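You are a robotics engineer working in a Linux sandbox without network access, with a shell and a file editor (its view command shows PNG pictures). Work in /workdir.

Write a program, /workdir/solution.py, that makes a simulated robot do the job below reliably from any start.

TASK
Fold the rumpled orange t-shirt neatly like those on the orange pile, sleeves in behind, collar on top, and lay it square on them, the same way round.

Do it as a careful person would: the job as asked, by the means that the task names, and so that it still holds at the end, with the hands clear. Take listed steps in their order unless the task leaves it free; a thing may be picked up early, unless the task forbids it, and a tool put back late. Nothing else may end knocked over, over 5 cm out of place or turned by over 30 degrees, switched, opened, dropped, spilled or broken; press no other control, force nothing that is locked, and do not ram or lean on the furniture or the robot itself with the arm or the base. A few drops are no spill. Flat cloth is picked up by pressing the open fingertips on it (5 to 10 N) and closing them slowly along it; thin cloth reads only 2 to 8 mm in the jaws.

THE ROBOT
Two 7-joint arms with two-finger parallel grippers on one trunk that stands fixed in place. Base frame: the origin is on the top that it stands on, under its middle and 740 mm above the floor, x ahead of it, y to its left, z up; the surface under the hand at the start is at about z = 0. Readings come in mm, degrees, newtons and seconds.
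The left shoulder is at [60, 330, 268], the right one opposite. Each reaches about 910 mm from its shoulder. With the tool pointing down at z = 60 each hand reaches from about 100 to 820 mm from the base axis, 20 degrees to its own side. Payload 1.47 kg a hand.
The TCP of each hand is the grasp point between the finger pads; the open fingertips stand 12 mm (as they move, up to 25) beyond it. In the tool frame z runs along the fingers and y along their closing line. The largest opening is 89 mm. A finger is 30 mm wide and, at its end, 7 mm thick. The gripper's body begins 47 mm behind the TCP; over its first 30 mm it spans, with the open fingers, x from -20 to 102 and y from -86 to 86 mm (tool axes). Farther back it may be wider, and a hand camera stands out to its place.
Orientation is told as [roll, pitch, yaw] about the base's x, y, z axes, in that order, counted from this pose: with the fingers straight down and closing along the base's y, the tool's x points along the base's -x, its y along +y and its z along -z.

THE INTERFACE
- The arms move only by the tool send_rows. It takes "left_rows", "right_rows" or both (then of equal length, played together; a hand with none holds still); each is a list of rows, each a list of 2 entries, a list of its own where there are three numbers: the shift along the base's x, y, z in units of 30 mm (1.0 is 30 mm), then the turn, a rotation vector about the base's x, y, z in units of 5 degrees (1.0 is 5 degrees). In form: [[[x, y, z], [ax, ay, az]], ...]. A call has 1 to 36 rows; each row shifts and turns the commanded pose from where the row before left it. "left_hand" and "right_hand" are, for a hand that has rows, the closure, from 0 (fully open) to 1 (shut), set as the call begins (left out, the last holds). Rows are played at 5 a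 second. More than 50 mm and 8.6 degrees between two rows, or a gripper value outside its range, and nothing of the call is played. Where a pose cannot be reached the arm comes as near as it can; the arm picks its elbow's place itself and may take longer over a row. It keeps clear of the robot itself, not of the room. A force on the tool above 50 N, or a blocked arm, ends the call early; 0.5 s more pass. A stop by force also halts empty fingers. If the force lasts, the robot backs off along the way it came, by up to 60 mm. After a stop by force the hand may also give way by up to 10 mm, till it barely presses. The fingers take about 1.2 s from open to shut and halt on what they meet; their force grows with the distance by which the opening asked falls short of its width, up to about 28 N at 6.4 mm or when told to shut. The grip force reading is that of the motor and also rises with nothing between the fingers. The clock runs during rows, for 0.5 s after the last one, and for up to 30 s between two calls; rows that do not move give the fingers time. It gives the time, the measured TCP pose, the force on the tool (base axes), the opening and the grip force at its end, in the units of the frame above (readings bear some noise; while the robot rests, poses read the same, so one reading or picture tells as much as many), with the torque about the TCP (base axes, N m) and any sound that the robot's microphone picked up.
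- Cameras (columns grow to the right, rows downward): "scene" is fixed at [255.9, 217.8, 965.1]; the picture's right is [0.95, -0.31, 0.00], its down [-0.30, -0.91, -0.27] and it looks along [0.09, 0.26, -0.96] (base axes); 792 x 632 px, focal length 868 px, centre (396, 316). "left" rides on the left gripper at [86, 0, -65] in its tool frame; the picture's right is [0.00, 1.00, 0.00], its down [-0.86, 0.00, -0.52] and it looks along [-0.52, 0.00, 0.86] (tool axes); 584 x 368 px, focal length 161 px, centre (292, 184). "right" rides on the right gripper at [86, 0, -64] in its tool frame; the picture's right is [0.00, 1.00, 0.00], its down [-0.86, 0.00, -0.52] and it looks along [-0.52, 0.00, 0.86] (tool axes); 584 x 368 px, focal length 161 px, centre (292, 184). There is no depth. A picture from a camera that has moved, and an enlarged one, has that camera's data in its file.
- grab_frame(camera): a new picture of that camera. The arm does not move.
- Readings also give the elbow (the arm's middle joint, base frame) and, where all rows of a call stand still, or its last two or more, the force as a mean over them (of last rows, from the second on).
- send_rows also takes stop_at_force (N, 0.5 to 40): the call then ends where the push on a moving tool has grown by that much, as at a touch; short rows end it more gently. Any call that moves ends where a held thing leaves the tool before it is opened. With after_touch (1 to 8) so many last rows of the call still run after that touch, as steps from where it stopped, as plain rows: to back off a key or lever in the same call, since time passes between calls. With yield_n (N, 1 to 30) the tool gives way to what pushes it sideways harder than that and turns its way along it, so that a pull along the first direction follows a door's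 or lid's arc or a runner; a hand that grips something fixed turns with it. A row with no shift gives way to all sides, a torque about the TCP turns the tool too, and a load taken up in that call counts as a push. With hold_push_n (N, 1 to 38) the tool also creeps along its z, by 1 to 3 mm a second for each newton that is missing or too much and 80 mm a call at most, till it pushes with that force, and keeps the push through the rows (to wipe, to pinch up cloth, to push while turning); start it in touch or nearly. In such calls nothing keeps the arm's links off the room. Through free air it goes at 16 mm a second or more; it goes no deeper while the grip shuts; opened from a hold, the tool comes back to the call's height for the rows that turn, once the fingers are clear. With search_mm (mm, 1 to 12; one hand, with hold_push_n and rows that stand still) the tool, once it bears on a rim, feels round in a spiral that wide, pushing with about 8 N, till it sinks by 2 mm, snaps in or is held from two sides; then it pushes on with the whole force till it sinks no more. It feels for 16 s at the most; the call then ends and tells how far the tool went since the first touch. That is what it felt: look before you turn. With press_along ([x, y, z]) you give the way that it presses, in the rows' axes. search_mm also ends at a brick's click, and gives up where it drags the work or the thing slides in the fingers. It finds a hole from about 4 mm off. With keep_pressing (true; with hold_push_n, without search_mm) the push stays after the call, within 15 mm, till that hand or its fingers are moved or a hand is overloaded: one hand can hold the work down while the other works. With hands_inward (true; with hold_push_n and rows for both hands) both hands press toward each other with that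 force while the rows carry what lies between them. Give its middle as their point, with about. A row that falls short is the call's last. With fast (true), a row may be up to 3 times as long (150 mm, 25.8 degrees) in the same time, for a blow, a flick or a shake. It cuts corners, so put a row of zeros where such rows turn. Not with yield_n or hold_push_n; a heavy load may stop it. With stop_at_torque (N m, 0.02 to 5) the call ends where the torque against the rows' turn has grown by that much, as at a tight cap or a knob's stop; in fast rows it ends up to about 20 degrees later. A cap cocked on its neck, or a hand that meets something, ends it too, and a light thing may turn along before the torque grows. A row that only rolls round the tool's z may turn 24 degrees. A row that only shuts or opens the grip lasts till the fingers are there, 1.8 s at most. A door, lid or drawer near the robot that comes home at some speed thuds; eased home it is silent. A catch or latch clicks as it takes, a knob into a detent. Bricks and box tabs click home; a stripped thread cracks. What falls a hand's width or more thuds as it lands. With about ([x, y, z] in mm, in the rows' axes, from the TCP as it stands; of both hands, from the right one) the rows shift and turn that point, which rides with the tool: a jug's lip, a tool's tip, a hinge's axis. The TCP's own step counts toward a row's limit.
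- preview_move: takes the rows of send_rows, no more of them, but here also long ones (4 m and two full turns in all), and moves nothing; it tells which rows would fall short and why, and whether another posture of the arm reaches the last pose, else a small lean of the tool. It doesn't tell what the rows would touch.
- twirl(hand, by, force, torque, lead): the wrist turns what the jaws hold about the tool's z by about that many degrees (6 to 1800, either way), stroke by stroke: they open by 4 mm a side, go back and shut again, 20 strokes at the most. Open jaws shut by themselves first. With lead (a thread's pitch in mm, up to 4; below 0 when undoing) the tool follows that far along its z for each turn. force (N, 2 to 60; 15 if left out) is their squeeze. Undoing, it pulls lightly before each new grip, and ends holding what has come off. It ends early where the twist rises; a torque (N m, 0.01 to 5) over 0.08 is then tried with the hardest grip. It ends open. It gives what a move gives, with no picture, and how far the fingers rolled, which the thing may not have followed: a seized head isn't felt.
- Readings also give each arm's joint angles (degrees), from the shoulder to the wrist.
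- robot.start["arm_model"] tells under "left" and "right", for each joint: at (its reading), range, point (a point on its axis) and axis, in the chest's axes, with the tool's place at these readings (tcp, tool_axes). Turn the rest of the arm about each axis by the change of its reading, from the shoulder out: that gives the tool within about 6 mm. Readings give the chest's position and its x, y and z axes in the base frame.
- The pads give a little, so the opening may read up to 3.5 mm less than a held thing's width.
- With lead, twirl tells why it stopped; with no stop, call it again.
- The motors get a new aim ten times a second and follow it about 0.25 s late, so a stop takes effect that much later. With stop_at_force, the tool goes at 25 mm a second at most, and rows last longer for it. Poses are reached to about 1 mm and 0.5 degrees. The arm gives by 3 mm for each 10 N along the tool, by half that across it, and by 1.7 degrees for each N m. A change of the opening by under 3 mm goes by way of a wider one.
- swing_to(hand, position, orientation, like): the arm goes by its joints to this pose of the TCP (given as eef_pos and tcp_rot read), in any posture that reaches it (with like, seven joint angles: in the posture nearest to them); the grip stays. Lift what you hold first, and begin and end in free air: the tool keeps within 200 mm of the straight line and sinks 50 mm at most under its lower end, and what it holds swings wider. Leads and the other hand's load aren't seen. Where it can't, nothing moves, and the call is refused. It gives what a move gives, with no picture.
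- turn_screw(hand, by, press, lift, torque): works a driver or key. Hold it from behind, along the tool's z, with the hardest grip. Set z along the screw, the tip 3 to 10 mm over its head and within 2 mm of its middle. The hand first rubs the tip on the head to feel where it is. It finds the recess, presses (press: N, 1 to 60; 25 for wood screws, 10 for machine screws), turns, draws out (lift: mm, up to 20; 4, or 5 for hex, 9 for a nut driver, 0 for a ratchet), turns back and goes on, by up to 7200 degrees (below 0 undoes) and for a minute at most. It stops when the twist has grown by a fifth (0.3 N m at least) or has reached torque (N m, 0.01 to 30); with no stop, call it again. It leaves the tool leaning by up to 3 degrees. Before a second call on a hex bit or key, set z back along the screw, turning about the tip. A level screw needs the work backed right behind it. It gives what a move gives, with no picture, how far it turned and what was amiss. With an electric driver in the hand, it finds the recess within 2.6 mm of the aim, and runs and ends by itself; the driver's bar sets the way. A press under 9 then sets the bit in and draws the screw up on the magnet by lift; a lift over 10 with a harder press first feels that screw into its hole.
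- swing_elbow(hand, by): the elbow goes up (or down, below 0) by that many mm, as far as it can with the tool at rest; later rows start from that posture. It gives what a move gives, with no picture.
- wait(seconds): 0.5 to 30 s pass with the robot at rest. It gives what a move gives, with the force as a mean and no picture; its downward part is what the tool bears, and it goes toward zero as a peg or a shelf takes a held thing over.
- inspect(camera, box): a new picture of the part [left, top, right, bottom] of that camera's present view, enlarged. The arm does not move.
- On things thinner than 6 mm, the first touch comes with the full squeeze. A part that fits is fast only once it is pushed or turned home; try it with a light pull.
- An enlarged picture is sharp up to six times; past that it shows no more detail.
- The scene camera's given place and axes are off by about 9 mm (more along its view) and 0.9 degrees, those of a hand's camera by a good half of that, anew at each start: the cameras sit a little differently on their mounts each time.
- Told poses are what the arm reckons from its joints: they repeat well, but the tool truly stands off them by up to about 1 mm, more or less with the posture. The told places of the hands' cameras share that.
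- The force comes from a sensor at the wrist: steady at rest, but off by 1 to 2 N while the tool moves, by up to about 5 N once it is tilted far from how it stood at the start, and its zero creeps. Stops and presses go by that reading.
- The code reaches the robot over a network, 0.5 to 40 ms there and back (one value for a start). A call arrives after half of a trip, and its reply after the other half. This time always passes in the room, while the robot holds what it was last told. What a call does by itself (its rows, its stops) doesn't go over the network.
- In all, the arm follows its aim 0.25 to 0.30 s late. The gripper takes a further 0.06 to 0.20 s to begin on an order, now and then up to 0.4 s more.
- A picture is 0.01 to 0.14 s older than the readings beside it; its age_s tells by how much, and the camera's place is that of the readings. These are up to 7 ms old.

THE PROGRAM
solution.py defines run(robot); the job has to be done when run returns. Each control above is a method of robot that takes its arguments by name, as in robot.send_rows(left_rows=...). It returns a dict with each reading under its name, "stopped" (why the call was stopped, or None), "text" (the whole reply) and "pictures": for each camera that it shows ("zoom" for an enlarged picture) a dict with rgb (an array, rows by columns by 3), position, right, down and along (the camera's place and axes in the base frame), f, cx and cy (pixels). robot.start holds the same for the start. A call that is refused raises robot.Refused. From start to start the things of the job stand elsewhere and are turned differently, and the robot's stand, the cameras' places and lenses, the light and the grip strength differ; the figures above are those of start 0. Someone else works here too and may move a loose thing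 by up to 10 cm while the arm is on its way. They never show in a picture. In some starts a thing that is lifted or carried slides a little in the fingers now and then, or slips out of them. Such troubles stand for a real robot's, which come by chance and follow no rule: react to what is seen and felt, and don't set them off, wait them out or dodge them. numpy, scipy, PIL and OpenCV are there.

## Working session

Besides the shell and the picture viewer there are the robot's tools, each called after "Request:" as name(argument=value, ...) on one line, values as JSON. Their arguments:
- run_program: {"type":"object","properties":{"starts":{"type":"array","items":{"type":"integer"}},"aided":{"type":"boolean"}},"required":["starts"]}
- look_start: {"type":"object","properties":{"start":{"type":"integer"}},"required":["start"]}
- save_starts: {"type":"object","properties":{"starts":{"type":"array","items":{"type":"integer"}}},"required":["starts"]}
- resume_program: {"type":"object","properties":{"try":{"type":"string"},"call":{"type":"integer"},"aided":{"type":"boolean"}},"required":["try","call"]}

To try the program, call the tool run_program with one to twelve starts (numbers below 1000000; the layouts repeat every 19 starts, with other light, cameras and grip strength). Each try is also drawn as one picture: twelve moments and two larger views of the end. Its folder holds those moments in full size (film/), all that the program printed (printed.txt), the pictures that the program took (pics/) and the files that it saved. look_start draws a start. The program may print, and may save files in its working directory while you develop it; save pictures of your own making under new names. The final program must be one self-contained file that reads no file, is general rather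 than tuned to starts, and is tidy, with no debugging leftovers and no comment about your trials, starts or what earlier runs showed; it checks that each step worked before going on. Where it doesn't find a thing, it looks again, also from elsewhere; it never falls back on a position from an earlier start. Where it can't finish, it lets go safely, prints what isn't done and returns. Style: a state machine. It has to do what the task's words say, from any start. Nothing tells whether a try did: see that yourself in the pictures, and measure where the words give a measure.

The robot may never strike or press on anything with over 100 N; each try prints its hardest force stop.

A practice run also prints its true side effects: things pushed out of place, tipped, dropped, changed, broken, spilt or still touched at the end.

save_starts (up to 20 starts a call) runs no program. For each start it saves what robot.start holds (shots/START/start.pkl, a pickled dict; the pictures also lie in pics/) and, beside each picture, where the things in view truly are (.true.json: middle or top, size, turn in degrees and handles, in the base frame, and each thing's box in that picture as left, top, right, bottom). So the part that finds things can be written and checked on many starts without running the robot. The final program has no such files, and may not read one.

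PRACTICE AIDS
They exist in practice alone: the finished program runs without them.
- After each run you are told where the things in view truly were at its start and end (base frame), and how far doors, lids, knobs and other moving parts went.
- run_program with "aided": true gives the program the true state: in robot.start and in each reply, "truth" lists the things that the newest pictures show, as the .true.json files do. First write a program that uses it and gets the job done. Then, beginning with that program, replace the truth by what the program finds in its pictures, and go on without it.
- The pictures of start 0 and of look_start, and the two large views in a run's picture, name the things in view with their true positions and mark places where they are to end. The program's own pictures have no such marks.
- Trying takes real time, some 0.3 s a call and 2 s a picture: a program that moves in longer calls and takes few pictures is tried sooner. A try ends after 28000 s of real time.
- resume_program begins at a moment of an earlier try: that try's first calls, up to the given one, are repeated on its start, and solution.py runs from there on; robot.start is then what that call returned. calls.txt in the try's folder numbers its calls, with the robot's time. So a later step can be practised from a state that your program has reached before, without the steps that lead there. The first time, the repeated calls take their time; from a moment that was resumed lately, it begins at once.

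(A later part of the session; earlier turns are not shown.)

View /workdir/pics/c.jpg

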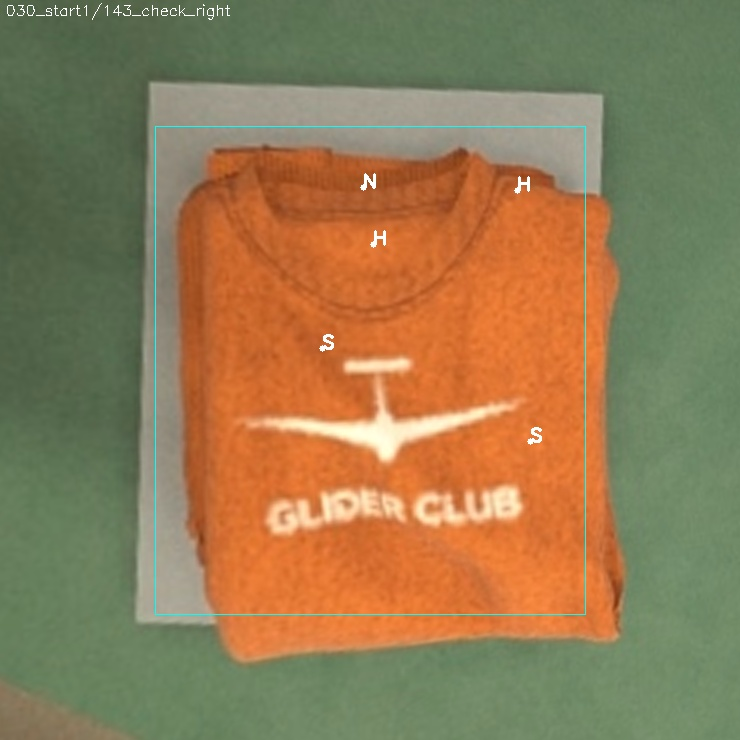

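View /workdir/runs/030_start1/film.png

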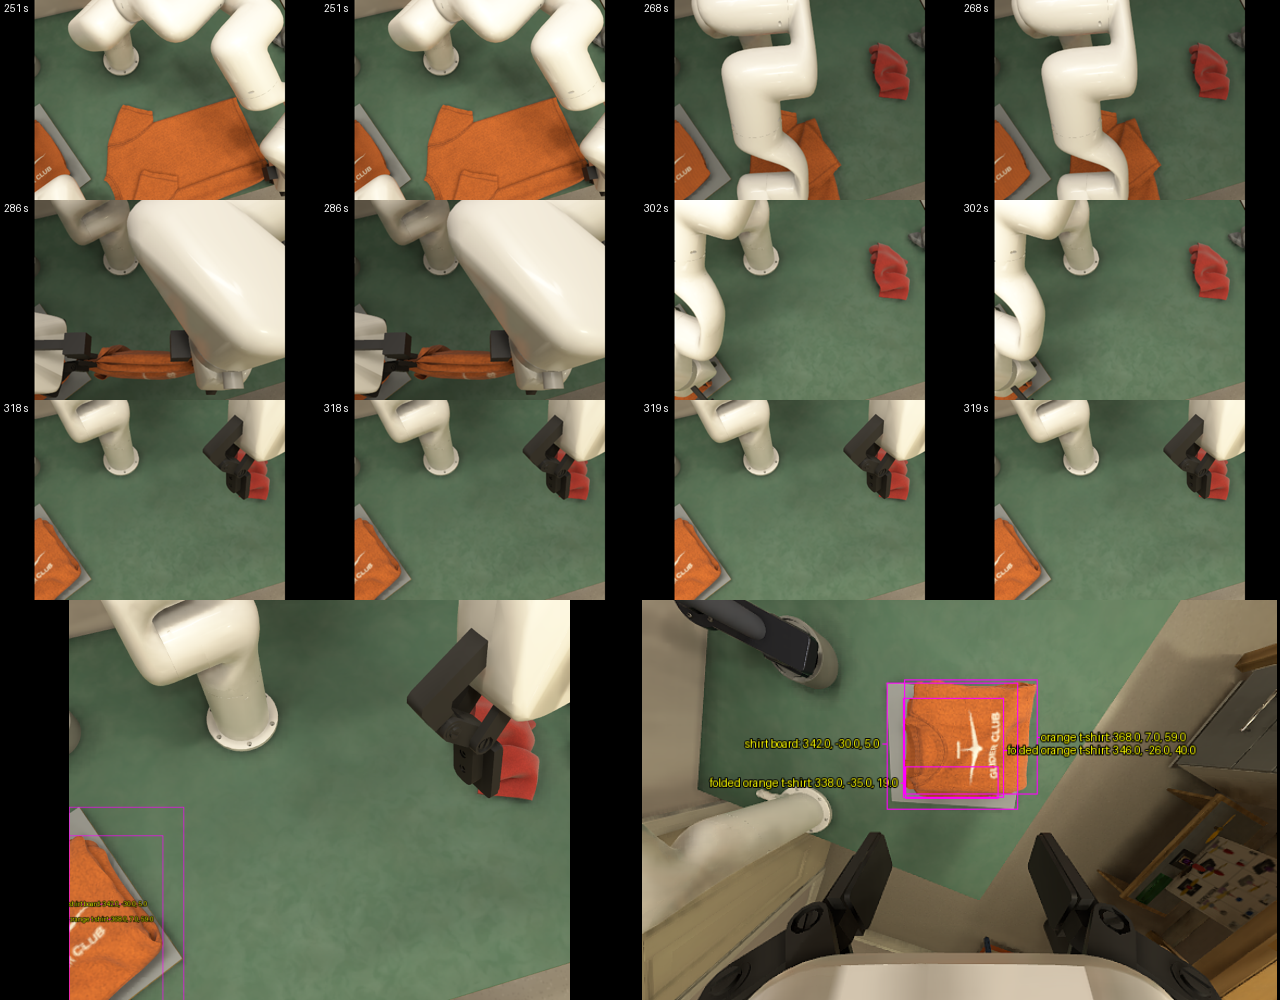

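```bash
cd /workdir; for r in runs/02[678]_start*; do awk -v r=$r '/^== /{prev=cur; cur=$2} /strip angle/ && cur=="fold_near_side"{print r, $0}' $r/log.txt; done | head -70; echo; grep -n -B12 -A25 "fell short" runs/028_start5/log.txt | grep -v truth | cut -c1-220 | head -90
```

```text
runs/026_start0    strip angle 98.6 wav 1.7 collar 92.6 miss 3.0 len 483 widths [313, 344, 284, 285, 282, 282]
runs/026_start1    strip angle 96.3 wav 2.0 collar 95.4 miss 3.3 len 501 widths [298, 343, 293, 283, 290, 291]
runs/026_start10    strip angle 99.8 wav 2.2 collar 112.7 miss 2.1 len 493 widths [305, 319, 292, 292, 291, 287]
runs/026_start5    strip angle 103.9 wav 1.4 collar 101.0 miss 1.5 len 490 widths [310, 341, 288, 284, 283, 281]
runs/026_start6    strip angle 93.7 wav 1.2 collar 106.8 miss 2.1 len 502 widths [314, 352, 297, 286, 287, 292]
runs/026_start7    strip angle 97.1 wav 3.5 collar 118.9 miss 1.7 len 498 widths [316, 350, 302, 297, 296, 293]
runs/026_start8    strip angle 96.3 wav 2.1 collar 90.8 miss 2.9 len 491 widths [301, 339, 285, 287, 287, 286]
runs/027_start10    strip angle 99.0 wav 1.2 collar 112.2 miss 1.8 len 471 widths [314, 351, 294, 294, 293, 291]
runs/027_start10    strip angle 99.3 wav 1.6 collar 143.8 miss 2.6 len 482 widths [319, 371, 320, 289, 286, 290]
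runs/027_start10    strip angle 99.6 wav 4.5 collar 104.3 miss 3.2 len 479 widths [281, 325, 297, 298, 294, 293]
runs/027_start10    strip angle 98.1 wav 2.7 collar 108.5 miss 3.3 len 487 widths [283, 325, 290, 295, 297, 293]
runs/027_start15    strip angle 96.4 wav 2.2 collar 108.2 miss 2.9 len 491 widths [305, 348, 283, 282, 282, 279]
runs/027_start15    strip angle 95.3 wav 2.7 collar 114.7 miss 3.1 len 493 widths [268, 335, 275, 264, 271, 275]
runs/027_start16    strip angle 108.4 wav 6.9 collar 98.9 miss 2.7 len 487 widths [300, 339, 303, 316, 327, 332]
runs/027_start16    strip angle 107.2 wav 7.0 collar 124.7 miss 3.4 len 480 widths [271, 315, 300, 300, 297, 289]
runs/027_start4    strip angle 107.8 wav 6.7 collar 110.3 miss 2.9 len 476 widths [272, 329, 282, 282, 286, 281]
runs/027_start5    strip angle 107.5 wav 4.7 collar 98.3 miss 2.3 len 479 widths [288, 345, 290, 288, 288, 283]
runs/027_start6    strip angle 96.1 wav 7.1 collar 118.8 miss 3.1 len 494 widths [288, 356, 303, 290, 292, 290]
runs/027_start6    strip angle 94.8 wav 2.1 collar 91.7 miss 1.9 len 491 widths [308, 343, 283, 285, 288, 288]
runs/027_start6    strip angle 96.1 wav 4.4 collar 108.4 miss 3.2 len 491 widths [293, 351, 305, 294, 295, 291]
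runs/027_start9    strip angle 98.7 wav 2.6 collar 94.7 miss 2.9 len 483 widths [289, 350, 277, 270, 269, 267]
runs/028_start1    strip angle 93.4 wav 1.7 collar 108.1 miss 2.3 len 494 widths [333, 361, 293, 290, 288, 285]
runs/028_start1    strip angle 93.5 wav 1.8 collar 104.0 miss 2.3 len 488 widths [311, 355, 286, 285, 288, 290]
runs/028_start12    strip angle 89.8 wav 1.2 collar 116.0 miss 3.1 len 496 widths [287, 351, 294, 280, 282, 284]
runs/028_start12    strip angle 89.2 wav 1.7 collar 101.9 miss 3.2 len 498 widths [297, 360, 293, 283, 289, 293]
runs/028_start12    strip angle 88.1 wav 2.1 collar 111.8 miss 3.3 len 495 widths [296, 361, 294, 289, 290, 290]
runs/028_start13    strip angle 89.7 wav 1.6 collar 100.0 miss 3.0 len 485 widths [294, 352, 282, 282, 285, 292]
runs/028_start13    strip angle 98.4 wav 3.7 collar 114.8 miss 3.0 len 486 widths [290, 348, 293, 284, 286, 289]
runs/028_start13    strip angle 96.1 wav 2.4 collar 116.8 miss 3.4 len 479 widths [293, 342, 283, 285, 287, 286]
runs/028_start13    strip angle 94.8 wav 1.7 collar 108.2 miss 2.5 len 478 widths [314, 349, 285, 286, 288, 290]
runs/028_start16    strip angle 89.1 wav 22.6 collar 120.0 miss 3.1 len 485 widths [276, 350, 298, 268, 266, 245]
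runs/028_start16    strip angle 88.6 wav 1.1 collar 111.9 miss 2.6 len 492 widths [314, 360, 295, 292, 296, 303]
runs/028_start17    strip angle 89.3 wav 1.0 collar 107.9 miss 2.6 len 498 widths [306, 366, 299, 285, 287, 289]
runs/028_start17    strip angle 89.0 wav 1.8 collar 107.9 miss 3.1 len 498 widths [306, 368, 301, 285, 288, 286]
runs/028_start17    strip angle 88.5 wav 1.5 collar 111.9 miss 2.0 len 495 widths [318, 372, 302, 290, 292, 292]
runs/028_start17    strip angle 98.4 wav 1.9 collar 106.3 miss 1.8 len 495 widths [330, 370, 299, 297, 298, 298]
runs/028_start17    strip angle 99.7 wav 2.4 collar 106.0 miss 1.9 len 499 widths [330, 372, 300, 297, 299, 301]
runs/028_start18    strip angle 93.5 wav 2.2 collar 102.1 miss 3.4 len 489 widths [306, 356, 287, 282, 284, 281]
runs/028_start18    strip angle 92.2 wav 1.3 collar 106.2 miss 2.8 len 494 widths [312, 362, 290, 285, 285, 285]
runs/028_start18    strip angle 94.3 wav 3.5 collar 110.4 miss 3.2 len 486 widths [305, 357, 293, 290, 289, 288]
runs/028_start18    strip angle 92.4 wav 1.4 collar 112.1 miss 2.5 len 486 widths [320, 364, 293, 292, 293, 294]
runs/028_start18    strip angle 93.0 wav 1.5 collar 116.1 miss 2.3 len 489 widths [329, 367, 296, 296, 298, 297]
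runs/028_start18    strip angle 93.0 wav 1.5 collar 120.1 miss 2.0 len 491 widths [336, 374, 302, 301, 300, 298]
runs/028_start18    strip angle 92.5 wav 1.3 collar 122.1 miss 2.1 len 490 widths [341, 379, 306, 307, 304, 300]
runs/028_start2    strip angle 89.7 wav 1.2 collar 116.0 miss 2.0 len 488 widths [311, 366, 303, 291, 290, 291]
runs/028_start2    strip angle 88.9 wav 1.6 collar 112.0 miss 2.7 len 484 widths [303, 354, 294, 289, 287, 287]
runs/028_start2    strip angle 87.7 wav 0.9 collar 108.1 miss 2.6 len 488 widths [316, 364, 295, 297, 298, 298]
runs/028_start4    strip angle 88.5 wav 0.9 collar 115.9 miss 2.8 len 487 widths [321, 357, 281, 280, 280, 282]
runs/028_start6    strip angle 94.1 wav 1.7 collar 120.4 miss 2.7 len 498 widths [307, 367, 303, 292, 293, 293]
runs/028_start6    strip angle 92.0 wav 2.2 collar 112.1 miss 2.3 len 502 widths [326, 379, 307, 295, 300, 304]
runs/028_start6    strip angle 93.0 wav 2.0 collar 112.1 miss 1.8 len 500 widths [340, 376, 307, 297, 300, 303]

163-#128 2434r 315.9s | L [440, 498, 590] F[0.4, -0.4, -0.3] w88.5 ex43 | R [386, 40, 344] F[-0.3, 0.2, 0.3] w88.8 ex99 
164-#129 picture 129_assess_right
165-#130 picture 130_assess_left
166-   area 134873 ink 0 fit 0.955 [488.97, 446.2, 351.13, 159.17, 215.73, -0.0, 0.07]
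167-== turn_over (after call 130)
168-   grip [[326, 305], [470, 675], [142, 53], [164, 468]] 69
169-#131 2438r 318.2s swing left [43, 467, 532] [28, 394, 557] 
170-#132 2444r 321.8s | L [471, 676, 32] F[0.9, 0.0, -0.8] w38.1 ex299 | R [327, 308, 36] F[0.5, 1.0, -0.2] w37.5 ex83 
171-#133 2454r 323.3s | L [471, 676, 27] F[-0.7, -1.3, 5.8] w38.1 ex301 | R [329, 313, 28] F[-0.4, -0.6, 6.0] w37.5 ex85 hold_push_n
172-#134 2505r 328.8s | L [472, 676, 28] F[0.4, -1.0, 6.5] w6.3 ex302 | R [329, 314, 28] F[0.5, 0.7, 6.6] w3.3 ex86 hold_push_n
173-#135 2543r 332.5s | L [213, 680, 472] F[0.6, 0.5, -0.7] w6.0 ex106 | R [210, 300, 444] F[-0.4, -0.1, -0.4] w3.3 ex79 
174-     ! right hand out of reach, approached as far as the arm can: row 14 (row 14: the arm would meet the other arm; short by 31.0 mm and 3.0 degrees)
175:turn_over: the right hand fell short: None
176-== recover (after call 135)
177-#136 2558r 334.0s | R [216, 300, 437] F[7.0, 2.9, -7.1] w42.0 ex81 
178-     ! the left upper arm leant on something, up to 9 N
179-#137 2563r 334.8s | R [216, 300, 437] F[7.1, 2.8, -7.1] w42.0 ex81 
180-     ! the left upper arm leant on something, up to 9 N
181-#138 2579r 337.5s | R [324, -134, 364] F[0.5, 0.3, 0.1] w44.4 ex56 
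182-     ! the left upper arm leant on something, up to 14 N
183-#139 2585r 338.6s swing right [56, -495, 516] [14, -458, 533] 
184-#140 2593r 340.3s | R [374, -330, 329] F[0.2, 0.4, 0.3] w44.4 ex-22 
185-#141 2632r 345.4s | L [408, 241, 636] F[0.7, -0.1, -1.1] w4.8 ex65 
186-#142 2674r 350.5s | L [439, 712, 180] F[0.4, 0.4, -0.8] w4.5 ex90 
187-#143 2684r 351.7s | L [440, 721, 74] F[0.5, 0.0, -0.2] w4.5 ex100 
188-#144 2694r 353.0s | L [439, 721, 73] F[0.8, 0.1, -0.4] w39.6 ex99 
189-#145 2704r 354.4s | L [439, 744, 154] F[0.8, 0.0, -0.1] w39.6 ex94 
190-== assess (after call 145)
191-#146 2708r 358.3s | L [440, 500, 589] F[0.6, -0.3, -0.3] w88.8 ex106 | R [384, 40, 344] F[0.1, 0.5, 0.2] w88.5 ex98 
192-#147 picture 147_assess_right
193-#148 picture 148_assess_left
194-   area 57698 ink 0 fit 0.000 None
195-== shake_out (after call 148)
196-   grip [425, 338, 0] -71
197-#149 2711r 360.2s | L [437, 415, 356] F[0.6, -0.1, -0.3] w38.1 ex68 
198-#150 2712r 361.5s swing left [68, 178, 524] [20, 242, 550] 
199-#151 2717r 363.8s | L [425, 338, 32] F[0.4, 0.4, 0.1] w38.1 ex133 
200-#152 2730r 365.3s | L [427, 338, 29] F[0.7, 0.6, 5.3] w38.7 ex137 hold_push_n
```

```bash
cd /workdir; cat runs/028_start5/printed.txt | tail -20; cat runs/027_start14/printed.txt | tail; grep -n -i "lean\|press\|bear" runs/027_start14/log.txt | head; cat dev/sum.py; cat dev/dv.py
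```

```text
249:     ! the left upper arm leant on something, up to 43 N
import sys, glob, re
for run in sys.argv[1:]:
  for d in sorted(glob.glob('/workdir/runs/%s_start*' % run), key=lambda s: int(s.split('start')[1])):
    out = []; last = ''
    for l in open(d + '/log.txt'):
        l = l.rstrip()
        m = re.match(r'== (\w+) \(after call (\d+)', l)
        if m:
            if m[1] not in ('assess', 'survey'): out.append('%s@%s' % ({'shake_out': 'shk', 'spread': 'spr', 'turn_over': 'TO', 'fold_far_side': 'F1', 'fold_near_side': 'F2', 'lay_on_pile': 'T3', 'recover': 'rec'}.get(m[1], m[1]), m[2]))
        elif re.match(r'#\d+ \d+r', l): last = ' '.join(l.split()[:3])
        elif l.startswith('#') or l.startswith('   pile') or l.startswith('   grip'): pass
        elif l.startswith('   area'):
            w = l.split(); out.append('(%dk i%s %s)' % (int(w[1]) / 1000, w[3], w[5][1:4]))
        else: out.append('\n      [' + l.strip()[:170] + ']')
    print(d.split('/')[-1], last, ' '.join(out))
import sys, glob, time, pickle
exec(open('/workdir/core.py').read())
from vis import sheet
VARIANT = [1, 1, 1]
I = lambda a: np.round(a).astype(int).tolist()
def load(f):
    d = pickle.load(open(f, 'rb')); d['pic']['rgb'] = cv2.imdecode(d['pic']['jpg'], 1)
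    d['cam'] = Camera(d['pic'], d['mount'] if d['mount'] is not None else np.zeros(6)); d['pile'] = Pile(*d['pile']) if d['pile'] else None
    d['name'] = f.split('runs/')[1][:-4]
    return d
def files(pats): return [g for f in pats for g in sorted(glob.glob('/workdir/runs/%s.pkl' % f))]
def raw(d, w=480):
    im = d['pic']['rgb'][..., ::-1]; im = cv2.resize(im, (w, int(w * im.shape[0] / im.shape[1])), interpolation=cv2.INTER_AREA)
    cv2.putText(im, d['name'], (5, 15), 0, .45, (255, 255, 255), 1); return im
```

```bash
cd /workdir; sed -n 232,262p runs/027_start14/log.txt | grep -v truth | cut -c1-200; grep -c "short by" runs/02[5678]*/log.txt | grep -v ":0"; grep -h "short by" runs/02[678]*/log.txt | cut -c1-200
```

```text
#178 2548r 443.2s | R [422, 284, 28] F[-1.4, 0.3, 5.9] w4.3 ex152 hold_push_n
#179 2584r 447.2s | L [174, 542, 405] F[0.0, -0.5, 0.5] w3.7 ex-12 | R [230, 100, 397] F[-0.8, 0.0, 0.2] w4.3 ex80 
#180 2603r 449.8s | L [170, 574, 406] F[-0.4, -1.4, -0.3] w3.7 ex0 | R [234, 67, 396] F[-0.6, 1.1, 0.3] w4.3 ex88 stop_at_force
#181 2637r 454.2s | L [513, 638, 36] F[-0.2, -0.6, 1.4] w3.7 ex212 | R [575, 136, 36] F[-0.9, 0.8, 1.0] w4.3 ex226 
#182 2647r 455.4s | L [512, 639, 35] F[0.2, 0.0, 0.5] w23.6 ex212 | R [576, 137, 36] F[-0.7, -0.2, 0.6] w24.5 ex226 
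#183 2656r 456.9s | L [534, 641, 116] F[0.1, 0.2, -0.2] w23.6 ex196 | R [598, 142, 118] F[-0.8, -0.2, 0.8] w24.5 ex225 
== assess (after call 183)
#184 2660r 459.9s | L [439, 499, 591] F[-0.3, 1.5, 0.3] w88.7 ex50 | R [381, 4, 348] F[-0.3, -0.5, 0.6] w88.3 ex90 
#185 picture 185_assess_right
#186 picture 186_assess_left
   area 121788 ink 2925 fit 0.956 [483.38, 391.41, 321.67, 44.54, 78.09, -0.01, 0.01]
== turn_over (after call 186)
   grip [[272, 339], [497, 652], [142, 53], [164, 468]] 54
#187 2674r 465.3s | L [497, 652, 31] F[0.6, 0.5, 0.5] w38.1 ex208 | R [271, 339, 36] F[-1.1, -0.5, 0.9] w38.4 ex65 
#188 2688r 466.9s | L [498, 652, 29] F[-0.2, -0.5, 5.1] w38.4 ex209 | R [272, 342, 31] F[-1.5, -0.7, 2.2] w38.4 ex67 hold_push_n
#189 2710r 469.2s | L [499, 653, 30] F[0.3, 0.3, 6.1] w4.3 ex210 | R [274, 344, 30] F[-0.5, -1.1, 6.3] w1.9 ex66 hold_push_n
#190 2767r 475.0s | L [197, 631, 401] F[0.0, -0.2, -0.5] w4.0 ex-128 | R [213, 276, 407] F[-0.7, -0.2, 0.5] w1.9 ex41 
     ! the left upper arm leant on something, up to 43 N
     ! stopped in row 15 (left hand): the arm was blocked (upper arm on something outside); the commanded pose is now the measured one
turn_over: the left hand fell short: stopped in row 15 (left hand): the arm was blocked (upper arm on something outside); the commanded pose is now the measured one
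== recover (after call 190)
#191 2781r 476.4s | R [213, 275, 406] F[-1.0, -0.3, 0.6] w45.3 ex41 
#192 2786r 477.1s | R [213, 275, 406] F[-0.9, -0.3, 0.8] w45.3 ex41 
#193 2800r 479.1s | R [295, -4, 367] F[-0.8, -0.3, 0.5] w45.3 ex152 
#194 2807r 480.4s swing right [153, -435, 531] [66, -403, 557] 
#195 2819r 482.4s | R [356, -250, 334] F[-0.3, -0.2, 0.1] w45.3 ex18 
#196 2827r 483.6s swing right [19, -488, 517] [-31, -402, 542] 
#197 2832r 484.6s | R [380, -330, 323] F[-0.4, -0.2, 0.7] w45.3 ex-32 
#198 2841r 485.8s swing left [-130, 488, 434] [-116, 387, 501] 
#199 2846r 486.7s | L [197, 631, 400] F[0.2, 0.1, -1.0] w4.0 ex-127 
#200 2852r 487.8s swing left [-127, 427, 478] [-111, 380, 507] 
runs/025_start1/log.txt:1
runs/028_start5/log.txt:1
     ! right hand out of reach, approached as far as the arm can: row 14 (row 14: the arm would meet the other arm; short by 31.0 mm and 3.0 degrees)
```

```bash
cd /workdir/dev; python3 sum.py 028 | grep -v "^ *\[strip\|^ *\[truth" | cut -c1-700; python3 sum.py 026 | grep -v "^ *\[strip\|^ *\[truth" | cut -c1-500
```

```text
028_start0 #219 3898r 545.0s (29k i190 .00) shk@29 shk@40 spr@47 (104k i1276 .94) shk@58 spr@66 (65k i869 .00) shk@79 spr@89 (112k i1408 .90) shk@100 spr@113 (123k i0 .94) shk@124 spr@134 (93k i0 .95) TO@145 (83k i0 .84) shk@157 spr@164 (88k i0 .90) shk@175 spr@183 (78k i0 .87) TO@196 (109k i998 .93) TO@207 (139k i0 .94) TO@218 
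      [stopping] 
      [The shirt lies folded on the pile.]
028_start1 #264 3825r 608.9s (30k i231 .00) shk@29 shk@40 spr@47 (65k i0 .00) shk@58 spr@65 (115k i1542 .95) TO@76 (135k i0 .93) TO@87 (161k i2916 .97) F1@99 F2@107 
      [score 0.96 shift [-23.  -5.] turn -1.5 body [104. 110.] reach [109. 116.] ends [132. 119.]] 
      [PASSED] take_from_pile@144 shk@146 shk@165 spr@172 (90k i1172 .92) TO@183 (142k i0 .92) TO@194 (151k i0 .95) TO@205 (157k i2416 .98) F1@216 F2@224 
      [score 0.89 shift [-16.  -2.] turn 3.0 body [ 89. 110.] reach [108. 117.] ends [119. 127.]] 
      [check: something sticks out] take_from_pile@263 
      [stopping] 
      [The shirt lies folded on the pile.]
028_start2 #223 3775r 532.0s (30k i242 .00) shk@29 shk@40 spr@47 (104k i614 .94) shk@58 spr@66 (51k i73 .00) shk@77 spr@87 (140k i0 .97) shk@98 spr@107 (93k i0 .93) TO@118 (160k i2895 .96) F1@129 F2@137 
      [! stopped in row 15 (left hand): the arm was blocked (arm near the other arm); the commanded pose is now the measured one] 
      [fold_near_side: the right hand fell short: stopped in row 15 (left hand): the arm was blocked (arm near the other arm); the commanded pose is now the measured one] rec@141 (145k i0 .97) TO@146 (161k i2738 .98) F1@157 F2@165 
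      [Folding again: a shoulder is not folded square.] F1@177 F2@185 
      [lay_on_pile: a shoulder is not folded square] rec@197 (98k i0 .95) shk@202 spr@209 (106k i0 .96) shk@222 
      [stopping] 
      [The shirt lies folded on the pile.]
028_start4 #232 3845r 553.9s (30k i189 .00) shk@31 shk@42 spr@49 (97k i1877 .92) shk@64 spr@72 (54k i307 .00) shk@85 shk@97 spr@104 (115k i3062 .97) TO@115 (148k i0 .98) TO@126 (153k i2361 .97) F1@138 F2@147 
      [score 0.90 shift [-20.  -2.] turn 1.5 body [ 88. 119.] reach [116. 139.] ends [125. 110.]] 
      [check: it lies off the pile and it is too wide and something sticks out] take_from_pile@188 shk@190 shk@209 spr@216 (111k i0 .94) TO@231 
      [stopping] 
      [The shirt lies folded on the pile.]
028_start5 #227 3883r 558.7s (30k i322 .00) shk@31 shk@42 spr@49 (101k i1317 .93) shk@60 spr@68 (52k i469 .00) shk@79 
      [shake_out: the cloth slipped from the left hand] rec@84 (41k i1678 .00) shk@89 shk@101 spr@108 (120k i2778 .94) TO@119 (134k i0 .95) TO@130 
      [! right hand out of reach, approached as far as the arm can: row 14 (row 14: the arm would meet the other arm; short by 31.0 mm and 3.0 degrees)] 
      [turn_over: the right hand fell short: None] rec@135 
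      [! the left upper arm leant on something, up to 9 N] 
      [! the left upper arm leant on something, up to 9 N] 
      [! the left upper arm leant on something, up to 14 N] (57k i0 .00) shk@148 spr@157 (71k i0 .00) shk@168 spr@178 (122k i0 .91) TO@189 (122k i2286 .96) shk@200 spr@213 (137k i0 .96) shk@226 
      [stopping] 
      [The shirt lies folded on the pile.]
028_start6 #194 2919r 425.7s (31k i197 .00) shk@33 shk@44 spr@51 (108k i1383 .94) shk@62 spr@69 (95k i0 .93) TO@80 (170k i0 .96) TO@91 (162k i2164 .96) F1@104 F2@112 
      [Folding again: a shoulder is not folded square.] F1@126 F2@134 
      [Folding again: the strip is too wide, too narrow or lopsided.] F1@146 F2@154 
      [score 0.97 shift [-9. -8.] turn 3.0 body [103. 102.] reach [115. 113.] ends [120. 124.]] 
      [PASSED] 
      [The shirt lies folded on the pile.]
028_start9 #214 3839r 537.6s (29k i238 .00) shk@29 shk@40 spr@47 (108k i994 .95) shk@58 spr@66 (50k i103 .00) shk@77 shk@89 spr@96 (95k i843 .88) shk@107 shk@123 spr@130 (83k i101 .90) shk@141 spr@155 (105k i3161 .88) shk@166 spr@173 (75k i261 .86) TO@184 (129k i2576 .97) shk@195 spr@202 (118k i3035 .97) TO@213 
      [stopping] 
      [The shirt lies folded on the pile.]
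028_start12 #224 3674r 526.8s (30k i153 .00) shk@31 shk@44 shk@55 spr@62 (122k i0 .93) TO@73 (134k i657 .96) TO@84 (155k i0 .97) TO@95 (156k i2110 .97) F1@106 F2@114 
      [Folding again: a shoulder is not folded square.] F1@126 F2@134 
      [Folding again: a shoulder is not folded square.] F1@146 F2@154 
      [lay_on_pile: a shoulder is not folded square] rec@166 (95k i0 .94) shk@171 spr@181 (99k i0 .95) shk@193 spr@201 (98k i1372 .92) TO@212 (148k i0 .97) TO@223 
      [stopping] 
      [The shirt lies folded on the pile.]
028_start13 #236 3579r 548.0s (29k i205 .00) shk@31 shk@42 spr@49 (96k i235 .92) shk@60 spr@68 (124k i0 .95) TO@79 (148k i2189 .97) F1@90 F2@98 
      [! stopped in row 1 (right hand): the arm was blocked (arm near the robot's body); the commanded pose is now the measured one] 
      [fold_near_side: the right hand fell short: stopped in row 1 (right hand): the arm was blocked (arm near the robot's body); the commanded pose is now the measured one] rec@105 (136k i0 .96) TO@110 (150k i2332 .97) F1@121 F2@129 
      [! stopped in row 3 (left hand): the arm was blocked (arm near the other arm); the commanded pose is now the measured one] 
      [fold_near_side: the right hand fell short: stopped in row 3 (left hand): the arm was blocked (arm near the other arm); the commanded pose is now the measured one] rec@136 (137k i0 .95) shk@141 spr@148 (102k i0 .95) TO@159 (152k i2516 .96) F1@170 F2@178 
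      [Folding again: a shoulder is not folded square.] F1@190 F2@198 
      [score 0.92 shift [-20.  -4.] turn 6.0 body [ 89. 112.] reach [102. 115.] ends [128. 122.]] 
      [check: something sticks out] take_from_pile@235 
      [stopping] 
      [The shirt lies folded on the pile.]
028_start16 #221 3697r 540.6s (31k i288 .00) shk@29 shk@40 shk@51 spr@58 (92k i0 .94) TO@69 (154k i0 .95) TO@80 (152k i2811 .95) F1@91 F2@99 
      [fold_near_side: the shirt does not lie straight] rec@102 (131k i0 .96) shk@107 spr@114 (96k i0 .92) TO@125 (152k i2697 .97) F1@136 F2@144 
      [fold_near_side: the hem does not lie spread and free] rec@147 (146k i0 .97) shk@152 spr@159 (90k i0 .93) TO@170 (106k i0 .81) shk@181 spr@190 (118k i0 .95) shk@201 spr@209 (109k i0 .96) shk@220 
      [stopping] 
      [The shirt lies folded on the pile.]
028_start17 #237 3742r 558.9s (31k i211 .00) shk@30 shk@43 spr@50 (102k i182 .94) shk@61 spr@68 (129k i0 .94) shk@79 spr@86 (121k i1429 .94) shk@97 spr@107 (107k i0 .94) TO@118 (157k i1976 .97) F1@129 F2@137 
      [Folding again: a shoulder is not folded square.] F1@149 F2@157 
      [Folding again: a shoulder is not folded square.] F1@169 F2@177 
      [Folding again: a shoulder is not folded square.] F1@189 F2@199 
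      [Folding again: a shoulder is not folded square.] F1@211 F2@219 
      [lay_on_pile: the strip is too wide, too narrow or lopsided] rec@231 (99k i0 .92) shk@236 
      [stopping] 
      [The shirt lies folded on the pile.]
028_start18 #313 4365r 720.4s (30k i222 .00) shk@29 shk@40 spr@47 (81k i717 .86) shk@58 spr@66 (82k i773 .88) TO@77 (137k i0 .95) TO@90 (152k i2021 .96) TO@101 (157k i0 .97) TO@112 (155k i2019 .97) F1@123 F2@131 
      [Folding again: a shoulder is not folded square.] F1@143 F2@151 
      [lay_on_pile: a shoulder is not folded square] rec@163 (95k i0 .93) shk@168 spr@175 (66k i0 .00) shk@186 spr@194 (96k i0 .93) TO@205 (153k i2611 .97) F1@216 F2@224 
      [Folding again: the strip is too wide, too narrow or lopsided.] F1@236 F2@244 
      [Folding again: a shoulder is not folded square.] F1@256 F2@264 
      [Folding again: the strip is too wide, too narrow or lopsided.] F1@276 F2@284 
      [Folding again: the strip is too wide, too narrow or lopsided.] F1@296 F2@304 
      [fold_near_side: the collar would not be in the middle] rec@307 (152k i0 .98) shk@312 
      [stopping] 
      [The shirt lies folded on the pile.]
026_start0 #116 1560r 256.2s (29k i204 .00) shk@29 shk@40 spr@47 (105k i1306 .94) TO@58 (139k i2586 .94) TO@71 (151k i0 .97) TO@82 (152k i2110 .97) F1@93 F2@101 
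      [! stopped in row 3 (left hand): the arm was blocked (arm near the other arm); the commanded pose is now the measured one] 
      [fold_near_side: the right hand fell short: stopped in row 3 (left hand): the arm was blocked (arm near the other arm); the commanded pose is now the measured one] rec@108 (139k i0 .97) 
      [Not done: the shirt does not lie neatly folded on the pile (too many steps went wrong).]
026_start1 #130 1804r 307.8s (30k i245 .00) shk@29 shk@40 spr@47 (113k i1406 .94) TO@58 (135k i1511 .97) TO@70 (154k i0 .96) TO@81 (158k i2517 .97) F1@92 F2@100 
      [The shirt lies folded on the pile.]
026_start2 #118 1698r 261.6s (30k i227 .00) shk@29 shk@40 spr@47 (103k i1227 .94) TO@58 (143k i2872 .91) TO@72 
      [turn_over: the cloth slipped from the right hand] rec@78 (45k i28 .00) shk@83 spr@92 (120k i3056 .93) TO@103 (159k i2921 .96) 
      [Not done: the shirt does not lie neatly folded on the pile (too many steps went wrong).]
026_start3 #125 1715r 271.7s (28k i235 .00) shk@29 shk@40 spr@47 (97k i324 .93) TO@58 (136k i2279 .94) TO@70 
      [! stopped in row 5 (left hand): the held thing left the tool; the commanded pose is now the measured one] 
      [turn_over: the cloth slipped from the left hand] rec@76 (62k i245 .00) shk@83 spr@98 (101k i2257 .92) TO@111 (130k i0 .89) 
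      [Not done: the shirt does not lie neatly folded on the pile (too many steps went wrong).]
026_start4 #135 2035r 324.1s (30k i181 .00) shk@31 shk@42 shk@53 spr@60 (95k i517 .91) TO@75 (134k i0 .93) TO@86 
      [! stopped in row 11 (right hand): the held thing left the tool; the commanded pose is now the measured one] 
      [turn_over: the cloth slipped from the right hand] rec@92 (57k i0 .00) shk@97 spr@106 (90k i0 .92) shk@117 
      [Not done: the shirt does not lie neatly folded on the pile (too many steps went wrong).]
026_start5 #131 1884r 297.2s (30k i331 .00) shk@31 shk@42 spr@49 (99k i272 .92) TO@60 (133k i1667 .91) TO@73 (127k i0 .95) TO@84 (155k i3119 .95) F1@95 F2@103 
      [The shirt lies folded on the pile.]
026_start6 #112 1512r 246.8s (31k i200 .00) shk@33 shk@44 spr@51 (108k i220 .94) TO@62 (167k i2019 .97) F1@74 F2@82 
      [The shirt lies folded on the pile.]
026_start7 #123 1596r 264.0s (31k i211 .00) shk@33 shk@44 spr@51 (83k i544 .92) shk@62 spr@69 (121k i1467 .96) TO@84 (154k i0 .96) TO@96 (163k i2791 .97) F1@107 F2@115 
      [fold_near_side: the collar is not in the middle] rec@118 
      [Not done: the shirt does not lie neatly folded on the pile (too many steps went wrong).]
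026_start8 #117 1657r 259.6s (30k i257 .00) shk@29 shk@40 spr@47 (115k i2999 .93) TO@58 (137k i1317 .97) TO@70 (144k i0 .94) TO@81 (150k i2878 .96) F1@92 F2@100 
      [lay_on_pile: the strip is 178 to 204 mm wide] rec@112 
      [Not done: the shirt does not lie neatly folded on the pile (too many steps went wrong).]
026_start9 #120 1875r 278.7s (29k i238 .00) shk@29 shk@40 spr@47 (121k i2633 .93) TO@58 (134k i897 .95) shk@70 spr@77 (64k i0 .00) shk@88 spr@95 (99k i243 .95) TO@106 (96k i0 .94) 
      [Not done: the shirt does not lie neatly folded on the pile (too many steps went wrong).]
026_start10 #113 1552r 243.5s (30k i209 .00) shk@29 shk@40 spr@47 (96k i594 .92) TO@58 (140k i2112 .93) TO@72 (150k i2845 .97) F1@83 F2@91 
      [fold_near_side: the near sleeve is not spread] rec@94 (140k i0 .95) TO@99 (154k i2355 .97) 
      [Not done: the shirt does not lie neatly folded on the pile (too many steps went wrong).]
026_start12 #116 1553r 252.3s (30k i156 .00) shk@31 shk@44 spr@51 (104k i614 .93) TO@64 (148k i2145 .94) TO@80 (149k i0 .96) TO@91 (154k i2182 .97) F1@102 
      [fold_far_side: the right hand caught no cloth] rec@105 (153k i2263 .97) F1@110 
      [fold_far_side: the right hand caught no cloth] 
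      [Not done: the shirt does not lie neatly folded on the pile (too many steps went wrong).]
```

```bash
cd /workdir/dev; cat ov3.py; python3 ov3.py 2 1 '030*/110*' '030*/119*'
```

```text
from ov import *
import re
ims=[]
for f in files(sys.argv[3:]):
    d=load(f); j,v=job_of(d)
    if j.shirt is None or j.shirt.area<40000: continue
    L=open(f.rsplit('/',1)[0]+'/log.txt').read(); i=L.index('picture '+d['name'].split('/')[1]); t=L[i:i+700]
    m=re.search(r'fit ([\d.]+) (\[.*\])',t.split('==')[0])
    if m: j.shirt.pose=Pose(eval(m[2])); j.shirt.fit=float(m[1])
    n=re.search(r'== (\w+).*\n   grip (\[.*\])',t); marks=[]
    if n:
        g=np.array(eval(n[2])); marks=g[:2] if g.ndim==2 else [g]
    im=overlay(d,j,v,x0=90,x1=660,y0=60,y1=830,scale=float(sys.argv[2]),marks=marks)
    cv2.rectangle(im,(0,0),(im.shape[1],18),(0,0,0),-1)
    cv2.putText(im,'%s %.2f %s %s'%(d['name'][4:].replace('_assess_left',''),j.shirt.fit,n[1][:9] if n else '', g[2].tolist() if n and g.ndim==2 else ''),(3,13),0,.42,(255,255,255),1)
    ims.append(im)
sheet(ims,int(sys.argv[1]),'/workdir/pics/b.jpg')
```

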